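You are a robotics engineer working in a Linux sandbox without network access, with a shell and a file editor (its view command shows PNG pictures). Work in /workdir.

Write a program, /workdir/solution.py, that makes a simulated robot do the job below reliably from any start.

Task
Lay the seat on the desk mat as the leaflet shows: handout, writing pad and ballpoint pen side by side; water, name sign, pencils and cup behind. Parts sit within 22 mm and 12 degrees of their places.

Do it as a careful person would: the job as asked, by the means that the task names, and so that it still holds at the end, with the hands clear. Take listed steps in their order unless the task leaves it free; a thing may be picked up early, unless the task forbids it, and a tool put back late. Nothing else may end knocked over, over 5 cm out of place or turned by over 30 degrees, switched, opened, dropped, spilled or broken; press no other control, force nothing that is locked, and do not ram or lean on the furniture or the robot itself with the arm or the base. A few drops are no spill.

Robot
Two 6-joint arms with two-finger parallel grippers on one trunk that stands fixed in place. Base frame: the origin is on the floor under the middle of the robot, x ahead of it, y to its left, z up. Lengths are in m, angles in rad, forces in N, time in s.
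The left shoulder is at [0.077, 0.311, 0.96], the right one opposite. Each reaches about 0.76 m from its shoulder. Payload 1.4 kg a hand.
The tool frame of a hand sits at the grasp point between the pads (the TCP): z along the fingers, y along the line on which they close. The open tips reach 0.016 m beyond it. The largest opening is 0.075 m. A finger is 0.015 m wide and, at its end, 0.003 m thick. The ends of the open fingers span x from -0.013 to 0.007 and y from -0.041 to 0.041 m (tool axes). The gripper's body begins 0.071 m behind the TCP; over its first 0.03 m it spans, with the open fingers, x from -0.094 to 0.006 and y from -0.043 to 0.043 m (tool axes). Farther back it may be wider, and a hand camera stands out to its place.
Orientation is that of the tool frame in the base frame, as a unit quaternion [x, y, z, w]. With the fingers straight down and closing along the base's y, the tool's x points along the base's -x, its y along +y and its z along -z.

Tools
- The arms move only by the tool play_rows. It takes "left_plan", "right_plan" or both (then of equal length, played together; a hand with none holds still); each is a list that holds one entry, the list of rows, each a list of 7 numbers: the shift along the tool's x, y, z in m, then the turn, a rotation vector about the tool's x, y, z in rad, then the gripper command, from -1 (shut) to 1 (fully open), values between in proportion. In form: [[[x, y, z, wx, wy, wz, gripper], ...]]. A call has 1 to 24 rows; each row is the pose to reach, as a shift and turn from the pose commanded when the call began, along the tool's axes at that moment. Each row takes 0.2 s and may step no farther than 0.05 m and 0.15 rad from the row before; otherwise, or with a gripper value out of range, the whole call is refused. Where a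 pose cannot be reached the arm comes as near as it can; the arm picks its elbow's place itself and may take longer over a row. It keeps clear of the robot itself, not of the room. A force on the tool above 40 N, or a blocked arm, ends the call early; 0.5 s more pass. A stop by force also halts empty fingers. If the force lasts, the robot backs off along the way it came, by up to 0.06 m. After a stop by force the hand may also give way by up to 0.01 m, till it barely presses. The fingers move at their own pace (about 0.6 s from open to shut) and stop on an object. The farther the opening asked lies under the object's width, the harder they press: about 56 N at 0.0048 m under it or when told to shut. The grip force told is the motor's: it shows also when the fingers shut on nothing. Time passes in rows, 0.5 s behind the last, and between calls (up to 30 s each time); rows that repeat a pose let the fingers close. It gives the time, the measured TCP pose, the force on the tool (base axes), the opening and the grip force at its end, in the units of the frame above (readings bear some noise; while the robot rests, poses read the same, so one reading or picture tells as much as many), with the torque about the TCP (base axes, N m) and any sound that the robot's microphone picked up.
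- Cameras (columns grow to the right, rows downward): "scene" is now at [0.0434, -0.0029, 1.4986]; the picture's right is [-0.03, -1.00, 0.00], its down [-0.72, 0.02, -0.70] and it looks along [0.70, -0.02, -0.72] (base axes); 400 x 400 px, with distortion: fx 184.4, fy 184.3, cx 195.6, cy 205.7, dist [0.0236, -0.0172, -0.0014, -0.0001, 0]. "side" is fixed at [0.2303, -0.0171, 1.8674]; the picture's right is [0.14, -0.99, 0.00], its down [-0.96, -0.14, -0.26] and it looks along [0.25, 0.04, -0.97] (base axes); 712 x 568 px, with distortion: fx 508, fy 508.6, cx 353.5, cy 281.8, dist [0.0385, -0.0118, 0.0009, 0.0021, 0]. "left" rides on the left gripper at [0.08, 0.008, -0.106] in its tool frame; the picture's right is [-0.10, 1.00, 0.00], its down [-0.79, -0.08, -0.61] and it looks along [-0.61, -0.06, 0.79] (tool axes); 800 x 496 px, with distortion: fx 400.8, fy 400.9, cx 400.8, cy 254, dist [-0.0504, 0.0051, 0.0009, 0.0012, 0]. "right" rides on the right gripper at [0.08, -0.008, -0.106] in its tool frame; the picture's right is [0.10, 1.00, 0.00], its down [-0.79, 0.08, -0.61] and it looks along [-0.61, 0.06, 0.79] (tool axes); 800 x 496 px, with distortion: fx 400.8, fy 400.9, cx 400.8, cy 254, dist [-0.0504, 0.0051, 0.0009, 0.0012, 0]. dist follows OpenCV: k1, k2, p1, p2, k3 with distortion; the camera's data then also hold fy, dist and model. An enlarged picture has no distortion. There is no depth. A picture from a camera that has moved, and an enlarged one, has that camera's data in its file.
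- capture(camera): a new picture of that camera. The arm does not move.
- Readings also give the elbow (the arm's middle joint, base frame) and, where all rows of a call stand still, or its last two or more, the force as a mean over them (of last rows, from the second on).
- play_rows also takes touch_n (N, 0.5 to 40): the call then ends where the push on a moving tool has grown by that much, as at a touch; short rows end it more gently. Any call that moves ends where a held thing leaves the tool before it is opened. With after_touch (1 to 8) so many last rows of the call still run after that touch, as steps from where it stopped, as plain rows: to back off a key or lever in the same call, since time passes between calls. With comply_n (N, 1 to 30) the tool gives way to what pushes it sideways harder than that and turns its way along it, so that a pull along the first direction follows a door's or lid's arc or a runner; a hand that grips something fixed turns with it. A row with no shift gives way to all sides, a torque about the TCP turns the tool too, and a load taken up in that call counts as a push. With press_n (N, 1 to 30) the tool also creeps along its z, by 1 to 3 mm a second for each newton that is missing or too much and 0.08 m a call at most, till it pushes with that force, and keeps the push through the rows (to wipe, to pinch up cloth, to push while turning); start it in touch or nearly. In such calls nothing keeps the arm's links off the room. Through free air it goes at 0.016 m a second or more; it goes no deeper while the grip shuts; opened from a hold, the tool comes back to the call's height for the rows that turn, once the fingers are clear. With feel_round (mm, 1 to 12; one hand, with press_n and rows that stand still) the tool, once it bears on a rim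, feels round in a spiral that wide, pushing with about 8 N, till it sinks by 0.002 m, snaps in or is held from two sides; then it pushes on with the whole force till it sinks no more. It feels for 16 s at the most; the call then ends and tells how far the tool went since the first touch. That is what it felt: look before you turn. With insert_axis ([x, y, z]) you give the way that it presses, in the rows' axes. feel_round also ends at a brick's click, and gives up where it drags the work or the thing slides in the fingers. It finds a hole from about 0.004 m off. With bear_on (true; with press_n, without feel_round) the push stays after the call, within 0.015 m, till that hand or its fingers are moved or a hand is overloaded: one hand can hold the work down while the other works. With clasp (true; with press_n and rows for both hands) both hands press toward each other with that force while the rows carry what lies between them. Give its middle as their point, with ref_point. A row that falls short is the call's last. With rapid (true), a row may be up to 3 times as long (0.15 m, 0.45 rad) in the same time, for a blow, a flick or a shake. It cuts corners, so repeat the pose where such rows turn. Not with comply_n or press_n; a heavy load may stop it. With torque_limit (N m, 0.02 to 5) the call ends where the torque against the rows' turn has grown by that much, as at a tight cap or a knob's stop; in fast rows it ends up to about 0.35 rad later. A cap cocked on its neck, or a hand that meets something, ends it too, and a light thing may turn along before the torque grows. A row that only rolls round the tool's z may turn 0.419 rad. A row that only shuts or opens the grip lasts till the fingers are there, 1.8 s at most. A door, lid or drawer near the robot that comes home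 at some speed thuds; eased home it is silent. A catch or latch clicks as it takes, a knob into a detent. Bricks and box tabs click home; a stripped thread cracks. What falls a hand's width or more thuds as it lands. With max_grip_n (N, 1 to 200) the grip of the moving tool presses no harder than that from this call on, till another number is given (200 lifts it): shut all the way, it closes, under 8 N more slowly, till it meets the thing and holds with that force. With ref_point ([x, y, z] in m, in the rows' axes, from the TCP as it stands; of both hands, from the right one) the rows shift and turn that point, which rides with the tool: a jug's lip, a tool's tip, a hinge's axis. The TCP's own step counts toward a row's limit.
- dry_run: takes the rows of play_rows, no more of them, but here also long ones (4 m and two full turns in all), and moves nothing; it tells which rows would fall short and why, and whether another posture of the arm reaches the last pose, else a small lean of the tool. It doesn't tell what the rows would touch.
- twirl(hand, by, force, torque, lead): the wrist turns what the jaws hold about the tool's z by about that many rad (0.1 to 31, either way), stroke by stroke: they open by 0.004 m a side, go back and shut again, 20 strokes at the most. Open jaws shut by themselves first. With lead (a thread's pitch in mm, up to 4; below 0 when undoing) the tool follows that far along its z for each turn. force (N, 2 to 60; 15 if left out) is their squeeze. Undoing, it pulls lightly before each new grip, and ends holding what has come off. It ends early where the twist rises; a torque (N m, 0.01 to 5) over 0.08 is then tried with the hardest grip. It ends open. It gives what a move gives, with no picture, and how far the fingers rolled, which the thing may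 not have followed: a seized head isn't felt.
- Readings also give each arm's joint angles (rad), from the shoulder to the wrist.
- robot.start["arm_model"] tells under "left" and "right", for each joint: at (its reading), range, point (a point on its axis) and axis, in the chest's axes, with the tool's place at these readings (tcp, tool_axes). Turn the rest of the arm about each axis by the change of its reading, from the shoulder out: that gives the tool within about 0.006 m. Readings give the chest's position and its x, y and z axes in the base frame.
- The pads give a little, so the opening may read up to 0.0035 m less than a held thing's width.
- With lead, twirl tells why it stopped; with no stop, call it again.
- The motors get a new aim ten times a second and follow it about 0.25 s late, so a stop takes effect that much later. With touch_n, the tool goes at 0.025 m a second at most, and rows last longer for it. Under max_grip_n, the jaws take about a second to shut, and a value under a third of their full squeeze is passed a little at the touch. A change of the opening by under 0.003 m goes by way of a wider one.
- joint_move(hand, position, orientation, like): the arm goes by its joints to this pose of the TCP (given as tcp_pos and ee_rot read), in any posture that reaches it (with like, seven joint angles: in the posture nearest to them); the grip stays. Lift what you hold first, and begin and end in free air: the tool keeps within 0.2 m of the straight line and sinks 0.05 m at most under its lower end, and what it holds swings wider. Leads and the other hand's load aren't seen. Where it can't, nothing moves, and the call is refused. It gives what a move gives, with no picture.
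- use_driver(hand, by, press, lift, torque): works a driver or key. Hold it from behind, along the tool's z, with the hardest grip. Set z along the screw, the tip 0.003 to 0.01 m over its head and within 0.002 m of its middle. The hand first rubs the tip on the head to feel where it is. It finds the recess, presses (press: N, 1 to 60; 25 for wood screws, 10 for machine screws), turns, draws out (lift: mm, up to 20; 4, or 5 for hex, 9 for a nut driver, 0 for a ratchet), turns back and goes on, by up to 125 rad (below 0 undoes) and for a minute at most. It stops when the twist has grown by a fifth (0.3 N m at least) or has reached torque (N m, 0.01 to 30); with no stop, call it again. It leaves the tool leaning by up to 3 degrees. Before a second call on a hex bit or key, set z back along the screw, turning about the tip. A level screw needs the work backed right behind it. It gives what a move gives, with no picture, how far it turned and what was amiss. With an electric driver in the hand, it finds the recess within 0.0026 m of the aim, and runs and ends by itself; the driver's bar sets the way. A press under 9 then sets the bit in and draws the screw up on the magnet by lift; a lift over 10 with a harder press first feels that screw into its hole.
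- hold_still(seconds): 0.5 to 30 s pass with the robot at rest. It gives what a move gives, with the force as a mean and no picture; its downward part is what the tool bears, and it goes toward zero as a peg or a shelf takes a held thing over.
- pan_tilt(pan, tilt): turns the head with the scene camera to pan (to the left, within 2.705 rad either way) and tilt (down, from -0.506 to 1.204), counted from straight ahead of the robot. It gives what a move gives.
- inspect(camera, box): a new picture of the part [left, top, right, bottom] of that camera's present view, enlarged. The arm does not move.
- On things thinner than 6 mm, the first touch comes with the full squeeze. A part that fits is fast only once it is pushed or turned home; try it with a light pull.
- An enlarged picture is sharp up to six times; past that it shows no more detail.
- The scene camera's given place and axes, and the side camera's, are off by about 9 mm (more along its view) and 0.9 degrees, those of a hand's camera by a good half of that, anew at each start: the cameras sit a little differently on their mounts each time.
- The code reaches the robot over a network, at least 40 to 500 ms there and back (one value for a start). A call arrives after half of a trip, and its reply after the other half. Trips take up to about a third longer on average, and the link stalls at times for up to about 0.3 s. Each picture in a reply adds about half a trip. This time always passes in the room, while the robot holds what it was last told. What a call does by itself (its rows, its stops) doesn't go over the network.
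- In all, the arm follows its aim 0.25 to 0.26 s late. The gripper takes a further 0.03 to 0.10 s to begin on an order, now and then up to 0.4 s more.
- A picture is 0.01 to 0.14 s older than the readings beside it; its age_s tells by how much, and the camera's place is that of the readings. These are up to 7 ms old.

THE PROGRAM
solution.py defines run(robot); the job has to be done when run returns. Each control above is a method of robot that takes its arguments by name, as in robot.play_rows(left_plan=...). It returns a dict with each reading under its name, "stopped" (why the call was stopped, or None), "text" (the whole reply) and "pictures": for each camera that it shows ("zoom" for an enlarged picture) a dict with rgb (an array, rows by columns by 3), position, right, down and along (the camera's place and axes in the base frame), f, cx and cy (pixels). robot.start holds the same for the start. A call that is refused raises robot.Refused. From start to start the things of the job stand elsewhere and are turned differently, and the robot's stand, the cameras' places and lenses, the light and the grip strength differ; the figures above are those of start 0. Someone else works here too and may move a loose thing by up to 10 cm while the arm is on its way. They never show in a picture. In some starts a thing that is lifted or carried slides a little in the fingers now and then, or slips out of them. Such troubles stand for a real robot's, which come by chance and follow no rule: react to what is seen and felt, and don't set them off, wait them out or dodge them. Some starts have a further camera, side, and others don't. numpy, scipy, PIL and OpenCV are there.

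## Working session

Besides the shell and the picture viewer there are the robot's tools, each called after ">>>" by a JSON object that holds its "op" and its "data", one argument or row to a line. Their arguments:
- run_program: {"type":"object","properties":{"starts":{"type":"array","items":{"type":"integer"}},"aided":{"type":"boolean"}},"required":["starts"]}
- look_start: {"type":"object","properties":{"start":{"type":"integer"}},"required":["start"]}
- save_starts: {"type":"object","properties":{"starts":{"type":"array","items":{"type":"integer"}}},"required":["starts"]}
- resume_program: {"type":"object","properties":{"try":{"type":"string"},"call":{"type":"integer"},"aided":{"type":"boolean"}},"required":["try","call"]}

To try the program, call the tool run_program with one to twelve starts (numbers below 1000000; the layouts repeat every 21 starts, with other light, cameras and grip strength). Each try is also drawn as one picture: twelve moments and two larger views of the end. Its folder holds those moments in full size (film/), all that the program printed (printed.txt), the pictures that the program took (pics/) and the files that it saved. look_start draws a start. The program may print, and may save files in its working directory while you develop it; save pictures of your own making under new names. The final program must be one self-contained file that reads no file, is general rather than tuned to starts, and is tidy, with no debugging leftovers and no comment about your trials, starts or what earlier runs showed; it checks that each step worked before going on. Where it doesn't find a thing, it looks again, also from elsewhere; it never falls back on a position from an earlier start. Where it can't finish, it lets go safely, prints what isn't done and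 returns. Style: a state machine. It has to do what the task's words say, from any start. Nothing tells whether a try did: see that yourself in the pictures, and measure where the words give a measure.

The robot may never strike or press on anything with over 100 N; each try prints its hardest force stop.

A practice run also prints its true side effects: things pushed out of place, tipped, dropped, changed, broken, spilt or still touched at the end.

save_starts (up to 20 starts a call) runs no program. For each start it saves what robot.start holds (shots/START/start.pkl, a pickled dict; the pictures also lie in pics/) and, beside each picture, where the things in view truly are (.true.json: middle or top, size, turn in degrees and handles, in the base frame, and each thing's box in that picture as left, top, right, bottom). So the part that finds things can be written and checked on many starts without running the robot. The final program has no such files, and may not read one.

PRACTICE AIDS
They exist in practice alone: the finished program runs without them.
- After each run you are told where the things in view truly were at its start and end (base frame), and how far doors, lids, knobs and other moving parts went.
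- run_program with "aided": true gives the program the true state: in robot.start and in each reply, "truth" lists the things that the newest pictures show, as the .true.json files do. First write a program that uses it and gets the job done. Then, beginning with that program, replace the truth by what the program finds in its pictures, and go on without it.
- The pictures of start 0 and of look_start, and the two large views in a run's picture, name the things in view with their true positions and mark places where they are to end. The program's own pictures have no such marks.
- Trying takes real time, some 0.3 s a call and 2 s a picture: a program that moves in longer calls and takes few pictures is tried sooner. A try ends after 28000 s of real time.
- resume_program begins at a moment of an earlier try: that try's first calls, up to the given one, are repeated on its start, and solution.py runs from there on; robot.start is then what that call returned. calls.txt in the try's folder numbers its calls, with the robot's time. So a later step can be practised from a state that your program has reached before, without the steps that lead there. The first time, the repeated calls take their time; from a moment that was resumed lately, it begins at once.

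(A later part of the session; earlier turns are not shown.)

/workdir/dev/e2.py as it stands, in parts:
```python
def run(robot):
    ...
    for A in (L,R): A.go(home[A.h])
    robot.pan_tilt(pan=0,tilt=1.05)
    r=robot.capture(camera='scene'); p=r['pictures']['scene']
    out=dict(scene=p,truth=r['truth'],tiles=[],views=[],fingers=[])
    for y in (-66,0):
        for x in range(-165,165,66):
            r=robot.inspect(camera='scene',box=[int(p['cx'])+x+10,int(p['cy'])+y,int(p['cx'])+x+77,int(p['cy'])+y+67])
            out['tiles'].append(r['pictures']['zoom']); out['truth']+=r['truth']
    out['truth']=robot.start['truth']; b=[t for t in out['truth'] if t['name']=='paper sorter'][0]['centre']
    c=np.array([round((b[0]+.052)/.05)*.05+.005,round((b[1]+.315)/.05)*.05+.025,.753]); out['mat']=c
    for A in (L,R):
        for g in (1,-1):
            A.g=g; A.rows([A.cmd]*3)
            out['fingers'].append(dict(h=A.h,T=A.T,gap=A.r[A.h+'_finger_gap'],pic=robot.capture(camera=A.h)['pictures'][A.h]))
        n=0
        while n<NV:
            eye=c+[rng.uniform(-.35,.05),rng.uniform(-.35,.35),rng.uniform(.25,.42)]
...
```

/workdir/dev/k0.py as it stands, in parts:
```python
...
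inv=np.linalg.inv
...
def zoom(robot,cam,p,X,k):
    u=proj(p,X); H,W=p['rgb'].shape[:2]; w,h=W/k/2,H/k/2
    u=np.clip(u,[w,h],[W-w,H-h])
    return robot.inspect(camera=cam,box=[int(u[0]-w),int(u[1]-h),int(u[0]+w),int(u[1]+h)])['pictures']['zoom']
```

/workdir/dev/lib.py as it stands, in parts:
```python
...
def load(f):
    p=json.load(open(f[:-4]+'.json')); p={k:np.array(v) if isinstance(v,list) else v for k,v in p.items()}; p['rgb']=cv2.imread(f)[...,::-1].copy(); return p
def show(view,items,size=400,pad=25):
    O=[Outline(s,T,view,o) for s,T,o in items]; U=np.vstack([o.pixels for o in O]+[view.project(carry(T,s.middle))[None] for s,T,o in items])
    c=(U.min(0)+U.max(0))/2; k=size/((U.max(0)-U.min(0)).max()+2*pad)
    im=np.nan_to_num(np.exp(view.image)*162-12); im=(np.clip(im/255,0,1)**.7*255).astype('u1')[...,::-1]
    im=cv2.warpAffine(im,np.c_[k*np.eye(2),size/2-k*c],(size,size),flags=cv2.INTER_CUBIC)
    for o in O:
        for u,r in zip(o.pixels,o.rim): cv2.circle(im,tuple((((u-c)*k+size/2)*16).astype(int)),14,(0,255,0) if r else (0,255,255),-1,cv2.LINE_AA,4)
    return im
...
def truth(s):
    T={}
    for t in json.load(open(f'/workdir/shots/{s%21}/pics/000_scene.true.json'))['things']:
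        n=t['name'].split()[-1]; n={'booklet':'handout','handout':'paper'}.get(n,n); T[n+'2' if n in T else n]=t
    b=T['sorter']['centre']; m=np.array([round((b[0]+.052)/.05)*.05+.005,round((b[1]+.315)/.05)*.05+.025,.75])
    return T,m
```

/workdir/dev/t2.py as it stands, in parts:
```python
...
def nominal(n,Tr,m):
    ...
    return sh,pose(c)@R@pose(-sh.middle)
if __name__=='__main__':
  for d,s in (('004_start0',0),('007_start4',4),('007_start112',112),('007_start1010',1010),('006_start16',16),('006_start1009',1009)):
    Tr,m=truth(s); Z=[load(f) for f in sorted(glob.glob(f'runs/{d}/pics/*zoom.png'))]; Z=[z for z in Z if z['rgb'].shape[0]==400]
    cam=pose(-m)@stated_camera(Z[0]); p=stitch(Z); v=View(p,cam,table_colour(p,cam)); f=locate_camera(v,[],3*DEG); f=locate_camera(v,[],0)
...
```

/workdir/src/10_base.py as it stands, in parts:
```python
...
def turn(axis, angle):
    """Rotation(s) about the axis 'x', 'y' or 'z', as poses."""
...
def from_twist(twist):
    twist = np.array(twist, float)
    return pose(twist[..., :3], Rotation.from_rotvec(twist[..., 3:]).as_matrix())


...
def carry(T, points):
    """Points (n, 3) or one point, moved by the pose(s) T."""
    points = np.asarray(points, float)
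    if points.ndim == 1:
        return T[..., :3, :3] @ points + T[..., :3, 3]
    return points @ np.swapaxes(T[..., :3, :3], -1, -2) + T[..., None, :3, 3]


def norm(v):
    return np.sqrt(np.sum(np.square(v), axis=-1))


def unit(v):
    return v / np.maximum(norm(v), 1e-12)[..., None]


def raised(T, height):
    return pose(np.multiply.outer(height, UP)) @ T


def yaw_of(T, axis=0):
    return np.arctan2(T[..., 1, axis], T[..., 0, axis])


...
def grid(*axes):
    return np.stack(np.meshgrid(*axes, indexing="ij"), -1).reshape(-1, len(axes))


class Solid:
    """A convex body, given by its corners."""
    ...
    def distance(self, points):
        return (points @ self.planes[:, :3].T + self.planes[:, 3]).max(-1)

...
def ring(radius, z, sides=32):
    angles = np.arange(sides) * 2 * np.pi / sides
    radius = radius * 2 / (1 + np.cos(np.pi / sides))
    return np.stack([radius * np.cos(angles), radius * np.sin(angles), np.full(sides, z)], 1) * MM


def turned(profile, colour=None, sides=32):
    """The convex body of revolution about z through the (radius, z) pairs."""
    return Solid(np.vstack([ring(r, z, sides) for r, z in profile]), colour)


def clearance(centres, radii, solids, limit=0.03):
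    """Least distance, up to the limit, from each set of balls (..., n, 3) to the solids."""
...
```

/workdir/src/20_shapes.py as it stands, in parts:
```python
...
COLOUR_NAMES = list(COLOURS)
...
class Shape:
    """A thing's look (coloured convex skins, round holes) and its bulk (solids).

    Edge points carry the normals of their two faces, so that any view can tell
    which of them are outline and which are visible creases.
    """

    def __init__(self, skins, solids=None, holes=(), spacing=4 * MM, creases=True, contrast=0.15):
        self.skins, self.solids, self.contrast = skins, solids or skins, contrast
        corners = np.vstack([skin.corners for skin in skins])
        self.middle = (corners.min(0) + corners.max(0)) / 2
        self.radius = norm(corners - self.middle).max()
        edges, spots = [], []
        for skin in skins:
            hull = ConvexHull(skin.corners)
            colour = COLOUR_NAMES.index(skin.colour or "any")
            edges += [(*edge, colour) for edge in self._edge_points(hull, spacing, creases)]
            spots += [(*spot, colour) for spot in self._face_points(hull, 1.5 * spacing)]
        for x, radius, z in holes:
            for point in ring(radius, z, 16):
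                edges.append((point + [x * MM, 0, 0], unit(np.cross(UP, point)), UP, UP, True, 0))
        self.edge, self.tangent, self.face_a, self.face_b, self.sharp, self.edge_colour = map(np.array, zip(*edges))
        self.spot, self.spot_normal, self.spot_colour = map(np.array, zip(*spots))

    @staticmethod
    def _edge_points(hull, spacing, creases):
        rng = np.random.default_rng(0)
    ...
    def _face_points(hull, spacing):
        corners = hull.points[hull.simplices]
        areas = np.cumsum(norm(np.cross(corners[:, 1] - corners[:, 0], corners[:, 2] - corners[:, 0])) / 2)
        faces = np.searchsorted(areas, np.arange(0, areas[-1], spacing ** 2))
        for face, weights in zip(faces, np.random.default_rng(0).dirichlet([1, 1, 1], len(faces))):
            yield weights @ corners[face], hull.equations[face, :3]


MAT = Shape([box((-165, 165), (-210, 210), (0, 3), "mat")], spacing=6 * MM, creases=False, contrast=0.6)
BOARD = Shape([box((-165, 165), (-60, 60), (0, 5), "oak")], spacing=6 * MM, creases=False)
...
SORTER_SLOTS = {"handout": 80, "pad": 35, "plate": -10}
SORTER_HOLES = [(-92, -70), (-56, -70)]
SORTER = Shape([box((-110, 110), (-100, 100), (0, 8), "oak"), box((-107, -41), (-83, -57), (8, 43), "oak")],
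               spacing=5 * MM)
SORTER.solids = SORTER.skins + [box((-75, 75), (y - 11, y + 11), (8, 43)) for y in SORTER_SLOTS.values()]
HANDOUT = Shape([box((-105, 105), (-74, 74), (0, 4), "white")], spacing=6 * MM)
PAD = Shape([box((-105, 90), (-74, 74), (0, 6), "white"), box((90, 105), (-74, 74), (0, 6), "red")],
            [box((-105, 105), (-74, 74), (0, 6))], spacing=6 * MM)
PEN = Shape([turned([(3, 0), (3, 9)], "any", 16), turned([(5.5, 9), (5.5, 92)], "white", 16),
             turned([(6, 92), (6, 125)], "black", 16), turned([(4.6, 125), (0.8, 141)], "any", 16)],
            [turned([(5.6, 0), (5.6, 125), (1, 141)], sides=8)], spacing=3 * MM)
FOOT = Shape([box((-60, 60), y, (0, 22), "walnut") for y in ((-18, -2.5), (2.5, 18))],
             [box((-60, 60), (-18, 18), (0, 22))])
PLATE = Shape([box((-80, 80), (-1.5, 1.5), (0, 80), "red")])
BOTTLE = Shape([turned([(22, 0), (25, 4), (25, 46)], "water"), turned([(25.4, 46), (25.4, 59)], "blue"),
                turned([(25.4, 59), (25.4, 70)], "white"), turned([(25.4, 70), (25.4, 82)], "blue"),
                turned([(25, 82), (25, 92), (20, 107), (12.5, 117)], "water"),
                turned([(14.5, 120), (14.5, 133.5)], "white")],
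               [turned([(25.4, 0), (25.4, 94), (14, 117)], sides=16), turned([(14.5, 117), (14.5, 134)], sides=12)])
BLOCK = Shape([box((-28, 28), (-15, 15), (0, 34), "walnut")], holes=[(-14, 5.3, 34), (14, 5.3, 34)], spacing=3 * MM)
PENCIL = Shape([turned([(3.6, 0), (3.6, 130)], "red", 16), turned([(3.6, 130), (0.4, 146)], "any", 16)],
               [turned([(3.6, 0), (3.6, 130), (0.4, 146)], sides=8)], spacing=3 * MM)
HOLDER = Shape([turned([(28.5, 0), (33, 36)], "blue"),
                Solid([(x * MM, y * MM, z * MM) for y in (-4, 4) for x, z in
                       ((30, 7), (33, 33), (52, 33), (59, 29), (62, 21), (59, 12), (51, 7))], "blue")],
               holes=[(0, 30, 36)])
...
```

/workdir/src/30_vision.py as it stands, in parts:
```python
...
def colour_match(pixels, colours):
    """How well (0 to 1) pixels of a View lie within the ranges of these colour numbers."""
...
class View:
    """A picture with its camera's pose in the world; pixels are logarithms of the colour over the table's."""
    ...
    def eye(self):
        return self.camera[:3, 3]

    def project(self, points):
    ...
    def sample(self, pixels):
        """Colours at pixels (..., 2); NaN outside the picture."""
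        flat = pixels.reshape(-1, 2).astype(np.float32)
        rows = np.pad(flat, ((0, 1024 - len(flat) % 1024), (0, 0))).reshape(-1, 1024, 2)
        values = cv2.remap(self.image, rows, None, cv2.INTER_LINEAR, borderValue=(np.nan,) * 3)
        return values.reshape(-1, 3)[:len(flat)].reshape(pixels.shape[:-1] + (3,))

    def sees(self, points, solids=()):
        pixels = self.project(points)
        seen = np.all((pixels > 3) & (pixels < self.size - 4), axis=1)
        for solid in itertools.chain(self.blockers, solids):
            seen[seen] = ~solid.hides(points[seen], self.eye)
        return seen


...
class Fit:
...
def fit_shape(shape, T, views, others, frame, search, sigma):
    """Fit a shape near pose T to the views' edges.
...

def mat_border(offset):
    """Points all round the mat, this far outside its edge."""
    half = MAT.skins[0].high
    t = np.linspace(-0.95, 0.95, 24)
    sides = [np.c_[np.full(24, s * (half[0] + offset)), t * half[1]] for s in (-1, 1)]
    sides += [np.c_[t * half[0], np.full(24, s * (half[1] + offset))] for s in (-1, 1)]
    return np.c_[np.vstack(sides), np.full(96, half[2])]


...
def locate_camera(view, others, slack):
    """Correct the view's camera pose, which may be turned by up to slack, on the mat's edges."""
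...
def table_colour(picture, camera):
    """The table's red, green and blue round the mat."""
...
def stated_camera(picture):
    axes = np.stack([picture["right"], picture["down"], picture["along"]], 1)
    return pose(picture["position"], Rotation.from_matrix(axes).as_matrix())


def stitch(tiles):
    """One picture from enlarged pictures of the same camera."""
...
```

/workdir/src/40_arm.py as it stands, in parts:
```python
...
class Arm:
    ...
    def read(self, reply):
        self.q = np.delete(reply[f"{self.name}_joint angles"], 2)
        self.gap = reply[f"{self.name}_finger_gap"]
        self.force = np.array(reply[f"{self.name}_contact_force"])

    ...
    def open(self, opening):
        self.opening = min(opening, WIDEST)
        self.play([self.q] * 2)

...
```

View /workdir/pics/a.png

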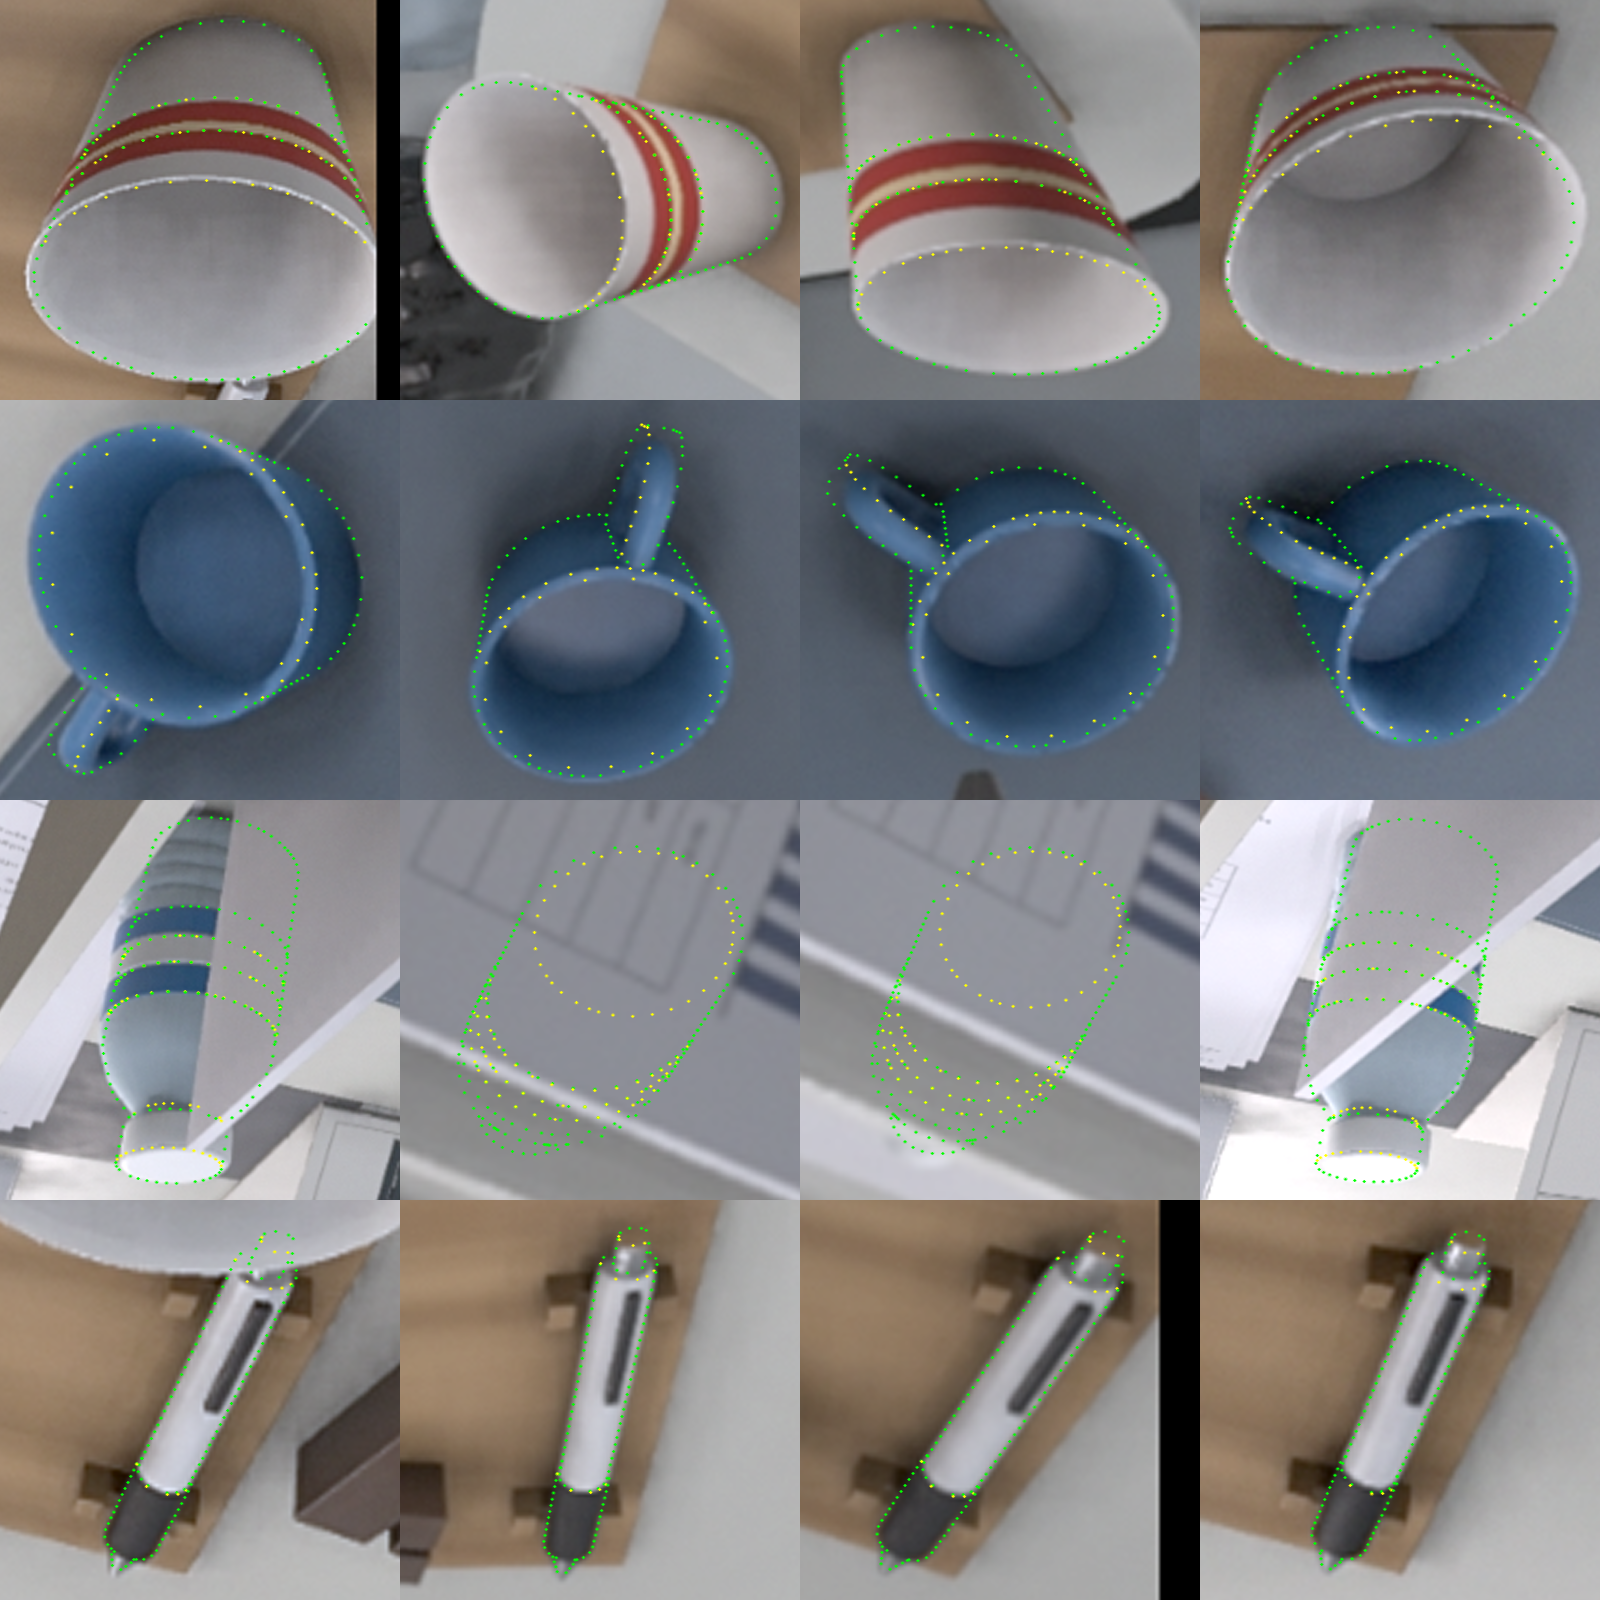

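```bash
cd /workdir && python - <<'E'
s=open('src/20_shapes.py').read()
i=s.index('HOLDER = ')
s=s[:i]+'''HOLDER = Shape([turned([(28, 0), (33, 35.5)], "blue"),
                Solid([(x * MM, y * MM, z * MM) for y in (-3, 3) for x, z in
                       ((30, 8), (33, 33), (50, 33), (56, 29), (59, 21), (56, 13), (49, 8))], "blue")])
CUP = Shape([turned([(24, 0), (29.3, 40)], "white"), turned([(29.3, 40), (32.6, 65)], "red"),
             turned([(32.6, 65), (34.4, 75.5)], "white")], [turned([(24, 0), (34.4, 76)])], key="red")
'''
s=s.replace('''PEN = Shape([turned([(3, 0), (3, 9)], "any", 16), turned([(5.5, 9), (5.5, 92)], "white", 16),
             turned([(6, 92), (6, 125)], "black", 16), turned([(4.6, 125), (0.8, 141)], "any", 16)],
            [turned([(5.6, 0), (5.6, 125), (1, 141)], sides=8)], spacing=3 * MM)''','''PEN = Shape([turned([(3, 0), (3, 7)], "any", 16), turned([(5.3, 7), (5.3, 90)], "white", 16),
             turned([(5.8, 90), (5.8, 123)], "black", 16), turned([(4.6, 123), (0.8, 141)], "any", 16)],
            [turned([(5.5, 0), (5.5, 125), (1, 141)], sides=8)], spacing=3 * MM, creases=False, key="black")''')
s=s.replace('turned([(14.5, 120), (14.5, 133.5)], "white")]','turned([(15.2, 120), (15.2, 133.5)], "white")]').replace("turned([(14.5, 117), (14.5, 134)], sides=12)])","turned([(15.2, 117), (15.2, 134)], sides=12)],\n               key=\"blue\")")
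s=s.replace("(0.4, 146)], sides=8)], spacing=3 * MM)","(0.4, 146)], sides=8)], spacing=3 * MM, creases=False)")
s=s.replace('[box((-105, 105), (-74, 74), (0, 6))], spacing=6 * MM)','[box((-105, 105), (-74, 74), (0, 6))], spacing=6 * MM, creases=False, key="red")')
s=s.replace('(0, 4), "white")], spacing=6 * MM)','(0, 4), "white")], spacing=6 * MM, creases=False)').replace('(0, 80), "red")])','(0, 80), "red")], creases=False)')
s=s.replace("creases=True, contrast=0.15):","creases=True, contrast=0.15, key=None):")
s=s.replace("        corners = np.vstack([skin.corners for skin in skins])\n        self.middle","        self.key = COLOUR_NAMES.index(key or skins[0].colour)\n        self.corners = corners = np.vstack([skin.corners for skin in skins])\n        self.middle")
s=s.replace("            spots += [(*spot, colour) for spot in self._face_points(hull, 1.5 * spacing)]\n","""            spots += [(spot, normal, colour) for spot, normal in self._face_points(hull, 1.5 * spacing)
                      if all(other.distance(spot + 0.1 * MM * normal) > 0 for other in skins)]
""")
s=s.replace("zip(*spots))\n","""zip(*spots))
        points = np.vstack([corners, self.edge, self.spot])
        self.cloud = points[np.unique(points // (20 * MM), axis=0, return_index=True)[1]]
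""")
s=s.replace("which of them are outline and which are visible creases.","which of them are outline and which are visible creases. The key colour is the one to search for.")
open('src/20_shapes.py','w').write(s)
s=open('src/30_vision.py').read()
s=s.replace('''def mat_border(offset):''','''def likely_poses(shape, attitude, yaws, view, others, area, count=5):
    """The poses on the table, in this attitude, at which the picture has the shape's colours and other ones round it."""
    key = carry(attitude, shape.spot[shape.spot_colour == shape.key].mean(0))
    seeds = grid(*[np.arange(low, high, 4 * MM) for low, high in zip(*area[:, :2])], [key[2]])
    seeds = seeds[colour_match(view.sample(view.project(seeds)), shape.key) > 0.7]
    seeds = seeds[view.sees(seeds, others)]
    if not len(seeds):
        return []
    seeds = seeds[::len(seeds) // 700 + 1]
    groups = [np.flatnonzero(shape.spot_colour == colour) for colour in set(shape.spot_colour) - {0}]
    groups = [group[::len(group) // 50 + 1] for group in groups]
    corners = carry(attitude, shape.corners)
    outward = unit(ring(1, 0, 24))
    sides = ConvexHull(corners[:, :2] - key[:2]).equations
    reach = ((7 * MM - sides[:, 2]) / np.maximum(outward[:, :2] @ sides[:, :2].T, 1e-9)).min(1)
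    probes = [(carry(attitude, shape.spot[group]) - key, shape.spot_normal[group] @ attitude[:3, :3].T,
               shape.spot_colour[group], 1 / len(groups)) for group in groups]
    probes.append((outward * reach[:, None] - key[2] * UP, unit(outward * corners[:, 2].max() + 0.012 * UP),
                   np.bincount(shape.spot_colour).argmax(), -0.4))
    scores, to_eye = np.zeros((len(yaws), len(seeds))), unit(view.eye - seeds)
    for score, R in zip(scores, turn("z", yaws)):
        for points, normals, colours, weight in probes:
            facing = to_eye @ carry(R, normals).T > 0.2
            match = colour_match(view.sample(view.project(seeds[:, None] + carry(R, points))), colours)
            score += weight * np.sum(match * facing, 1) / np.maximum(facing.sum(1), 1)
    poses = []
    while len(poses) < count and scores.max() > 0.25:
        yaw, seed = np.unravel_index(scores.argmax(), scores.shape)
        poses.append(pose(seeds[seed]) @ turn("z", yaws[yaw]) @ pose(-key) @ attitude)
        scores[np.ix_(np.cos(yaws - yaws[yaw]) > 0.9, norm(seeds - seeds[seed]) < 0.014 + 0.1 * shape.radius)] = 0
    return poses


def mat_border(offset):''')
open('src/30_vision.py','w').write(s)
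E
cat > src/60_things.py <<'E'
# ---------------------------------------------------------------- the things of the job

UPRIGHT, LYING, FLAT = np.eye(4), turn("y", 90 * DEG), turn("x", 90 * DEG)
HALF_TURNS, ANY_TURN = np.array([0, np.pi]), np.arange(0, 360, 15) * DEG
MAT_TOP = 3


def at(x, y, z=MAT_TOP, yaw=0):
    return pose(np.array([x, y, z]) * MM) @ turn("z", yaw * DEG)


def grip(x, low, heading, tilt):
    """The tool, tilted from straight down toward the heading, with its tips at x and their lowest corner at low."""
    tool = turn("z", heading * DEG) @ turn("y", np.pi - tilt * DEG)
    tips = carry(tool, np.array([(6.5, 0, 16), (-4.8, 0, 16), (0, 0, 8)]) * MM)
    return pose((x * MM - tips[2, 0], -tips[2, 1], low * MM - tips[:2, 2].min())) @ tool


@dataclass(eq=False)
class Grips:
    """Ways to hold a thing: tool poses in its frame, their costs, the opening to come with and the width to meet."""
    tools: np.ndarray
    costs: np.ndarray
    opening: float
    width: tuple


def grips(choices, opening, width):
    tools, costs = zip(*choices)
    return Grips(np.array(tools), np.array(costs), opening * MM, np.array(width) * MM)


@dataclass(eq=False)
class Berth:
    """A slot, hole or rest on a host, and the play (a twist) that a thing has in it."""
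    host: "Thing"
    local: np.ndarray
    play: tuple
    depth: float

    @property
    def pose(self):
        return self.host.pose @ self.local


@dataclass(eq=False)
class Thing:
    name: str
    shape: Shape
    place: np.ndarray = None        # where it belongs on the mat ...
    seats: tuple = ()               # ... or the berths that it belongs in
    stock: tuple = ()
    grips: tuple = ()
    squeeze: float = 25.0
    attitudes: tuple = (UPRIGHT,)
    spins: np.ndarray = (0.0,)      # turns about its own z that leave it the same
    yaws: np.ndarray = tuple(ANY_TURN)
    pose: np.ndarray = None
    berth: Berth = None
    attempts: int = 0

    @property
    def middle(self):
        return carry(self.pose, self.shape.middle)

    def solids(self, T=None):
        T = self.pose if T is None else T
        return [] if T is None else [solid.at(T) for solid in self.shape.solids]

    def standing(self, attitude):
        """The attitude, with the thing's middle over the origin and its underside at height zero."""
        middle = carry(attitude, self.shape.middle) * (attitude is not UPRIGHT)
        return pose((-middle[0], -middle[1], -carry(attitude, self.shape.corners)[:, 2].min())) @ attitude


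def things_of_the_job():
    """The two supports, and the parts in the leaflet's order."""
    tilts, fine = range(-20, 61, 5), np.arange(0, 360, 5) * DEG
    board = Thing("serving board", BOARD, yaws=np.arange(-30, 31, 5) * DEG)
    sorter = Thing("paper sorter", SORTER, yaws=board.yaws)

    def sheet(name, shape, y):
        half = shape.middle[2] / MM
        slot = Berth(sorter, at(0, SORTER_SLOTS[name], 82) @ inv(FLAT) @ pose(-shape.middle),
                     (0.03, 0, 0.005, 0.08, 0, 0), 0.04)
        edge = [(at(x, -62, half) @ FLAT @ turn("y", np.pi - tilt * DEG), abs(x) / 60 + abs(tilt) / 60)
                for x in range(-80, 21, 20) for tilt in range(-20, 51, 10)]
        return Thing(name, shape, at(-40, y), stock=(slot,), grips=(grips(edge, 26, (0.4, 8)),), squeeze=35.0)

    def rod(stations, low, leans, cost):
        return [(inv(LYING) @ grip(z, low, heading, tilt), cost(z, heading, tilt))
                for z in stations for heading, tilt in leans]

    both_ways = list(itertools.product((0, 180), range(-20, 56, 5)))
    pen = Thing("pen", PEN, at(-40, -175, MAT_TOP + 5.8) @ LYING @ pose(-PEN.middle), attitudes=(LYING,), yaws=fine,
                stock=(Berth(board, at(80, 41, 19.5) @ LYING @ pose(-PEN.middle), (0, 0.005, 0.012, 0.05, 0, 0), 0.01),),
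                grips=(grips(rod((45, 55, 65, 75), -4.5, both_ways, lambda z, _, tilt: abs(z - 68) / 40 + abs(tilt) / 60),
                             26, (7, 13)),), squeeze=15.0)
    foot = Thing("sign foot", FOOT, at(120, 55, yaw=90), spins=HALF_TURNS, yaws=ANY_TURN[:12],
                 grips=(grips([(grip(x, 5, 0, tilt), abs(x) / 60 + abs(tilt) / 100)
                               for x in range(-45, 46, 15) for tilt in tilts], 54, (31, 38)),))
    plate = Thing("name plate", PLATE, spins=HALF_TURNS, attitudes=(FLAT,), squeeze=35.0,
                  seats=(Berth(foot, at(0, 0, 8), (0.03, 0.002, 0, 0.15, 0, 0), 0.014),),
                  stock=(Berth(sorter, at(0, SORTER_SLOTS["plate"], 8), (0.03, 0.004, 0, 0.12, 0, 0), 0.04),),
                  grips=(grips([(grip(x, 54, 0, tilt), abs(x) / 80 + abs(tilt) / 100)
                                for x in range(-66, 67, 22) for tilt in range(-30, 61, 10)], 26, (0.4, 5)),))
    bottle = Thing("bottle", BOTTLE, at(120, 177), spins=ANY_TURN, attitudes=(UPRIGHT, LYING), squeeze=30.0,
                   grips=(grips([(grip(0, 118, 0, tilt), abs(tilt - 30) / 100) for tilt in range(0, 91, 10)], 56, (26, 33)),
                          grips([(at(0, 0, z) @ turn("y", np.pi - tilt * DEG), 0.3)
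                                 for z in (62, 86) for tilt in range(50, 141, 5)], 72, (44, 53))))
    block = Thing("pencil block", BLOCK, at(120, -70, yaw=90), spins=HALF_TURNS, yaws=ANY_TURN[:12],
                  grips=tuple(grips([(grip(0, low, heading, tilt), abs(tilt) / 100 + (low - 10) / 15 + heading / 300)
                                     for low in (10, 18) for tilt in tilts], width + 19, (width - 5, width + 2))
                              for heading, width in ((0, 30), (90, 56))))
    lean = (0, 0, 0, 0.14, 0.14, 0)
    stand = tuple(Berth(sorter, at(x, y, 8), lean, 0.04) for x, y in SORTER_HOLES)
    holes = tuple(Berth(block, at(x, 0, 4), lean, 0.03) for x in (-14, 14))
    shaft = grips([(at(0, 0, z) @ turn("y", np.pi - tilt * DEG) @ at(0, 0, -7), abs(z - 80) / 60 + abs(tilt - 55) / 60)
                   for z in (65, 80, 95, 110) for tilt in range(20, 81, 5)], 22, (3.5, 9))
    fallen = grips(rod((75, 95, 115), -2.5, both_ways, lambda z, _, tilt: 1 + abs(z - 80) / 60), 22, (3.5, 9))
    pencils = [Thing(name, PENCIL, seats=holes, stock=stand, grips=(shaft, fallen), spins=ANY_TURN, attitudes=(LYING,),
                     yaws=fine) for name in ("first pencil", "second pencil")]
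    holder = Thing("cup holder", HOLDER, at(117, -150, yaw=-90), squeeze=15.0,
                   grips=(grips([(grip(0, 21, heading, tilt), abs(tilt) / 100) for heading in range(0, 360, 15)
                                 for tilt in tilts if abs(heading % 180 - 90) > 40], 75, (60, 68)),))
    cup = Thing("cup", CUP, seats=(Berth(holder, at(0, 0, 3), (0.005, 0.005, 0.005, 0, 0, 0), 0.033),),
                spins=ANY_TURN, squeeze=7.0, attitudes=(UPRIGHT, turn("y", 82 * DEG)),
                grips=(grips([(grip(0, 61, 0, tilt), abs(tilt - 20) / 100) for tilt in range(0, 76, 5)], 75, (58, 71)),))
    return [board, sorter], [sheet("handout", HANDOUT, 112), sheet("pad", PAD, -62), pen, foot, plate, bottle, block,
                             *pencils, holder, cup]


class World:
    """Where everything is, as last seen."""

    FOUND = 0.42

    def __init__(self):
        self.supports, self.parts = things_of_the_job()
        self.things = self.supports + self.parts

    def solids(self, *without):
        return [solid for thing in self.things if thing not in without for solid in thing.solids()]

    def floors(self, without=None):
        """The flat solids that things may stand on."""
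        flat = [thing for thing in self.things if thing.shape.radius > 0.1 and thing.berth is None]
        return MAT.solids + [solid for thing in flat if thing is not without for solid in thing.solids()[:1]]

    def heights(self, points, without=None):
        height = np.zeros(points.shape[:-1])
        for floor in self.floors(without):
            inside = floor.distance(points * [1, 1, 0] + floor.corners.mean(0) * UP) < 0
            height[inside] = np.maximum(height[inside], floor.high[2])
        return height

    def rested(self, thing, T):
        """The pose in which the thing comes to rest from T: in the nearest attitude, and tilted if it is on an edge."""
        attitude = min(thing.attitudes, key=lambda R: abs(R[2, 2] - T[2, 2]))
        axis = int(abs(attitude[2, 0]) > 0.5) * 2
        level = turn("z", yaw_of(T, axis) - yaw_of(attitude, axis)) @ thing.standing(attitude)
        centre = (carry(T, thing.shape.middle) - carry(level, thing.shape.middle)) * [1, 1, 0]
        if thing in self.supports:
            return pose(centre) @ level
        if thing.shape.radius > 0.1:
            return pose(centre + MAT_TOP * MM * UP) @ level
        under = carry(level, thing.shape.edge)
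        under = under[under[:, 2] < MM]
        slopes = grid(*[np.linspace(-0.2, 0.2, 41)] * 2)
        needed = (self.heights(under + centre) - slopes @ under[:, :2].T).max(1)
        best = np.argmin(needed + 0.003 * norm(slopes))
        return from_twist([*centre[:2], needed[best], slopes[best, 1], -slopes[best, 0], 0]) @ level

    def fit(self, thing, views, T, berth, reach=0.012):
        """Fit the thing near T, either in a berth or resting freely."""
        shape, others = thing.shape, self.solids(thing)
        if berth:
            play = np.array(berth.play)
            return fit_shape(shape, T, views, others, T, play, play + np.repeat([0.3 * MM, 0.003], 3))
        is_round = len(thing.spins) > 2 and T[2, 2] > 0.7
        search = np.array([reach, reach, 0, 0, 0, 0 if is_round else min(1.5 * reach / shape.radius, 0.5)])
        for scale in (1, 0):
            T = self.rested(thing, T)
            frame = pose(T[:3, 3] if T[2, 2] > 0.7 else carry(T, shape.middle))
            sigma = [0.01, 0.01, 0.1 * MM, 0.3 * MM / shape.radius, 0.3 * MM / shape.radius, search[5] + 1e-4]
            fit = fit_shape(shape, T, views, others, frame, scale * search, sigma)
            T = fit.pose
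        return fit

    def is_another(self, thing, T):
        """Whether what would be the thing at T is part of something else."""
        spots = carry(T, thing.shape.spot)[::3, None]
        return np.mean(clearance(spots, 0, self.solids(thing, *self.supports)) < 2 * MM) > 0.65

    def find(self, thing, view, area=WORK_AREA):
        """Look for the thing where it was, in its berths, and then all over the area."""
        def best_of(guesses):
            fits = [(self.fit(thing, [view], T, berth), berth) for T, berth in guesses]
            fits = [(fit, berth) for fit, berth in fits if not self.is_another(thing, fit.pose)]
            return max(fits, key=lambda pair: pair[0].quality, default=(Fit(None), None))

        def anywhere():
            for attitude in thing.attitudes:
                yaws = np.array(thing.yaws[:1] if len(thing.spins) > 2 and attitude is UPRIGHT else thing.yaws)
                start = raised(thing.standing(attitude), 2 * MM)
                yield from ((T, None) for T in likely_poses(thing.shape, start, yaws, view, self.solids(thing), area))

        taken = [other.berth for other in self.parts if other is not thing]
        berths = [(b.pose, b) for b in thing.seats + thing.stock if b.host.pose is not None and b not in taken]
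        last = [] if thing.pose is None else [(thing.pose, thing.berth)]
        best, best_berth = Fit(None), None
        for guesses, enough in ((last, 0.6), (berths, 0.5), (anywhere(), 0)):
            fit, berth = best_of(guesses)
            if fit.quality > best.quality + 0.05:
                best, best_berth = fit, berth
            if best.quality > enough:
                break
        if best.quality > self.FOUND:
            thing.pose, thing.berth = best.pose, best_berth
            if thing.shape.radius > 0.1 and not best_berth:
                thing.pose = self.rested(thing, best.pose)
        return best

    def survey(self, view):
        """Bring all things up to date from the view, and return those that it does not show."""
        hosts_first = sorted(self.things, key=lambda thing: (thing in self.parts, bool(thing.seats), -thing.shape.radius))
        unsure = [thing for thing in hosts_first if self.find(thing, view).quality < 0.7]
        return [thing for thing in unsure if self.find(thing, view).quality <= self.FOUND]
E
cat > dev/t8.py <<'E'
from t2 import *
NM={'serving board':'board','paper sorter':'sorter','sign foot':'foot','name plate':'plate','pencil block':'block','first pencil':'pencil','second pencil':'pencil2','cup holder':'holder'}
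def report(W,v,s):
    Tr,m=truth(s); out=''
    for t in W.things:
        n=NM.get(t.name,t.name)
        if t.pose is None: out+=f'{n} MISSING | '; continue
        e=min([(t.pose[:3,3]+[0,0,.018] if n=='holder' else t.middle)-(np.array(Tr[k]['centre'])-m) for k in Tr if k.rstrip('2')==n.rstrip('2')],key=norm); f=W.fit(t,[v],t.pose,t.berth)
        out+=f'{n}{"*" if t.berth else ""} {f.edges:.2f}/{f.colour:.2f}/{f.seen:.1f} {norm(e[:2])*1e3:.1f} | '.replace('0.','.')
    print(out)
if __name__=='__main__':
  for d,s in (('004_start0',0),('007_start4',4),('007_start112',112),('007_start1010',1010),('006_start16',16),('006_start1009',1009)):
    Tr,m=truth(s); Z=[load(f) for f in sorted(glob.glob(f'runs/{d}/pics/*zoom.png'))]; Z=[z for z in Z if z['rgb'].shape[0]==400]
    cam=pose(-m)@stated_camera(Z[0]); p=stitch(Z); v=View(p,cam,table_colour(p,cam)); f=locate_camera(v,[],3*DEG); f=locate_camera(v,[],0)
    W=World(); t=time.time(); miss=W.survey(v); t1=time.time(); W.survey(v); print(s,[x.name for x in miss],round(t1-t,1),round(time.time()-t1,1)); report(W,v,s)
E
python dev/t8.py
```

```text
0 ['paper sorter', 'pad', 'handout', 'name plate', 'cup'] 5.7 3.7
board .88/.84/1.0 .9 | sorter MISSING | handout MISSING | pad MISSING | pen* .90/.86/1.0 1.3 | foot .93/.91/1.0 .3 | plate MISSING | bottle .75/.86/1.0 .5 | block .98/.65/1.0 .4 | pencil .66/.93/1.0 139.6 | pencil2 .78/.70/1.0 57.4 | holder .86/.96/1.0 12.4 | cup MISSING | 
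4 ['paper sorter', 'pad', 'handout', 'bottle', 'name plate', 'cup'] 7.3 6.0
board .73/.69/1.0 46.8 | sorter MISSING | handout MISSING | pad MISSING | pen .75/.85/.9 8.3 | foot .94/.89/1.0 .6 | plate MISSING | bottle MISSING | block .81/.68/1.0 .6 | pencil .80/.82/.7 67.1 | pencil2 .73/.63/1.0 59.1 | holder .62/.95/1.0 13.1 | cup MISSING | 
112 ['paper sorter', 'pad', 'name plate', 'cup'] 6.5 3.7
board .91/.82/.9 .5 | sorter MISSING | handout .44/.94/1.0 295.0 | pad MISSING | pen* .83/.85/1.0 1.4 | foot .98/.77/1.0 .5 | plate MISSING | bottle .84/.84/1.0 1.1 | block .95/.95/1.0 .6 | pencil .63/1.00/.6 136.0 | pencil2 .80/.76/.6 121.8 | holder .78/.97/1.0 14.0 | cup MISSING | 
1010 ['paper sorter', 'pad', 'name plate', 'cup'] 5.1 4.2
board .89/.81/1.0 .5 | sorter MISSING | handout .41/.97/.5 709.6 | pad MISSING | pen* .94/.87/1.0 .7 | foot .98/.91/1.0 .2 | plate MISSING | bottle .59/.81/.9 1.4 | block .72/.73/1.0 .9 | pencil .76/.89/1.0 147.2 | pencil2 .92/.81/1.0 88.1 | holder .82/.97/1.0 12.8 | cup MISSING | 
16 ['paper sorter', 'pad', 'handout', 'name plate', 'cup'] 4.8 2.7
board .97/.79/1.0 .4 | sorter MISSING | handout MISSING | pad MISSING | pen .93/.87/.8 9.6 | foot .96/.87/1.0 .4 | plate MISSING | bottle .91/.90/1.0 .4 | block .83/.82/.9 .2 | pencil .78/.74/.9 69.8 | pencil2 .88/.96/.7 84.5 | holder .64/.96/1.0 14.5 | cup MISSING | 
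1009 ['paper sorter', 'pad', 'handout', 'name plate', 'second pencil', 'cup'] 6.5 5.1
board .67/.86/1.0 2.4 | sorter MISSING | handout MISSING | pad MISSING | pen .85/.85/.9 1.0 | foot .83/.76/1.0 .6 | plate MISSING | bottle .76/.86/1.0 .4 | block .91/.90/1.0 .7 | pencil .71/.69/1.0 65.0 | pencil2 .64/.64/1.0 37.3 | holder .77/.94/1.0 13.9 | cup MISSING | 
```

```bash
cd /workdir && python - <<'E'
s=open('src/60_things.py').read()
s=s.replace('''        shape, others = thing.shape, self.solids(thing)
''','''        shape, others = thing.shape, self.solids(thing)
        others += [solid for part in self.parts if part.pose is None for slot in part.stock if slot.host is thing
                   for solid in part.solids(T @ slot.local)]
''')
s=s.replace('''        def best_of(guesses):
            fits = [(self.fit(thing, [view], T, berth), berth) for T, berth in guesses]''','''        def best_of(guesses):
            fits = [(self.fit(thing, [view], T, berth), berth) for T, berth in guesses]''')
s=s.replace("def fit(self, thing, views, T, berth, reach=0.012):","def fit(self, thing, views, T, berth):").replace("        is_round = len(thing.spins) > 2 and T[2, 2] > 0.7\n","        is_round, reach = len(thing.spins) > 2 and T[2, 2] > 0.7, 0.008 + 0.08 * shape.radius\n")
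open('src/60_things.py','w').write(s)
E
sed -i "s/(t.pose\[:3,3\]+\[0,0,.018\] if n=='holder' else t.middle)/t.middle/" dev/t8.py
cat > dev/t6.py <<'E'
from t8 import *
ims=[]
for d,s in (('007_start4',4),('006_start16',16),('006_start1009',1009)):
    Tr,m=truth(s); Z=[load(f) for f in sorted(glob.glob(f'runs/{d}/pics/*zoom.png'))]; Z=[z for z in Z if z['rgb'].shape[0]==400]
    cam=pose(-m)@stated_camera(Z[0]); p=stitch(Z); v=View(p,cam,table_colour(p,cam)); f=locate_camera(v,[],3*DEG); f=locate_camera(v,[],0)
    W=World(); W.survey(v); report(W,v,s); N={NM.get(t.name,t.name):t for t in W.things}
    for n in ('cup','pen','board','sorter'):
        t=N[n]; sh,T=nominal(n,Tr,m)
        if n=='cup': print('cands',[(P[:2,3]-T[:2,3]).round(3) for P in likely_poses(CUP,np.eye(4),np.zeros(1),v,W.solids(t),WORK_AREA)])
        f=W.fit(t,[v],t.stock[0].pose,t.stock[0]) if n=='pen' else W.fit(t,[v],T,None); print(n,f.edges,f.colour,f.seen); ims.append(show(v,[(sh,f.pose,W.solids(t))],400,8))
sheet(ims)
E
python dev/t6.py
```

```text
board .73/.69/1.0 46.8 | sorter MISSING | handout MISSING | pad MISSING | pen .75/.85/.9 8.3 | foot .95/.89/1.0 .6 | plate MISSING | bottle MISSING | block .81/.68/1.0 .6 | pencil .79/.82/.7 67.1 | pencil2 .79/.63/1.0 57.3 | holder .63/.95/1.0 .2 | cup MISSING | 
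cands [array([-0.07, -0.76]), array([-0.03, -0.77]), array([-0.08, -0.74]), array([-0.03, -0.75])]
cup 0.7795974246691912 0.7257518768310547 1.0
pen 0.580829867640626 0.19602185487747192 1.0
board 0.9472801388290367 0.830321729183197 1.0
sorter 0.8004535501046728 0.7363260388374329 0.9028213166144201
board .97/.79/1.0 .4 | sorter MISSING | handout MISSING | pad MISSING | pen .92/.86/.8 13.6 | foot .96/.87/1.0 .4 | plate MISSING | bottle .90/.90/1.0 .4 | block .83/.82/.9 .2 | pencil .79/.86/.8 66.1 | pencil2 .80/.71/1.0 58.9 | holder .65/.96/1.0 2.9 | cup MISSING | 
cands [array([-0.02, -0.8 ]), array([ 0.01, -0.79]), array([-0.03, -0.79]), array([ 0.02, -0.81])]
cup 0.8729470849801333 0.7658388614654541 1.0
pen 0.8717948717948718 0.8276450634002686 1.0
board 0.9691334040018551 0.7915186882019043 1.0
sorter 0.7990267598443082 0.7254797220230103 0.909375
board .84/.88/1.0 .4 | sorter MISSING | handout MISSING | pad MISSING | pen* .83/.84/1.0 1.4 | foot .84/.76/1.0 1.1 | plate MISSING | bottle .76/.86/1.0 .4 | block .91/.90/1.0 .7 | pencil .70/.68/1.0 52.5 | pencil2 .69/.69/1.0 65.0 | holder .77/.94/1.0 1.1 | cup MISSING | 
cands [array([ 0.09, -0.8 ]), array([ 0.05, -0.8 ]), array([ 0.07, -0.78])]
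cup 0.42560326743103166 0.7181987762451172 0.994535519125683
pen 0.8290598290598291 0.8392770886421204 1.0
board 0.8409130351307492 0.8807586431503296 1.0
sorter 0.7914094070593516 0.6890426874160767 0.9153605015673981
```

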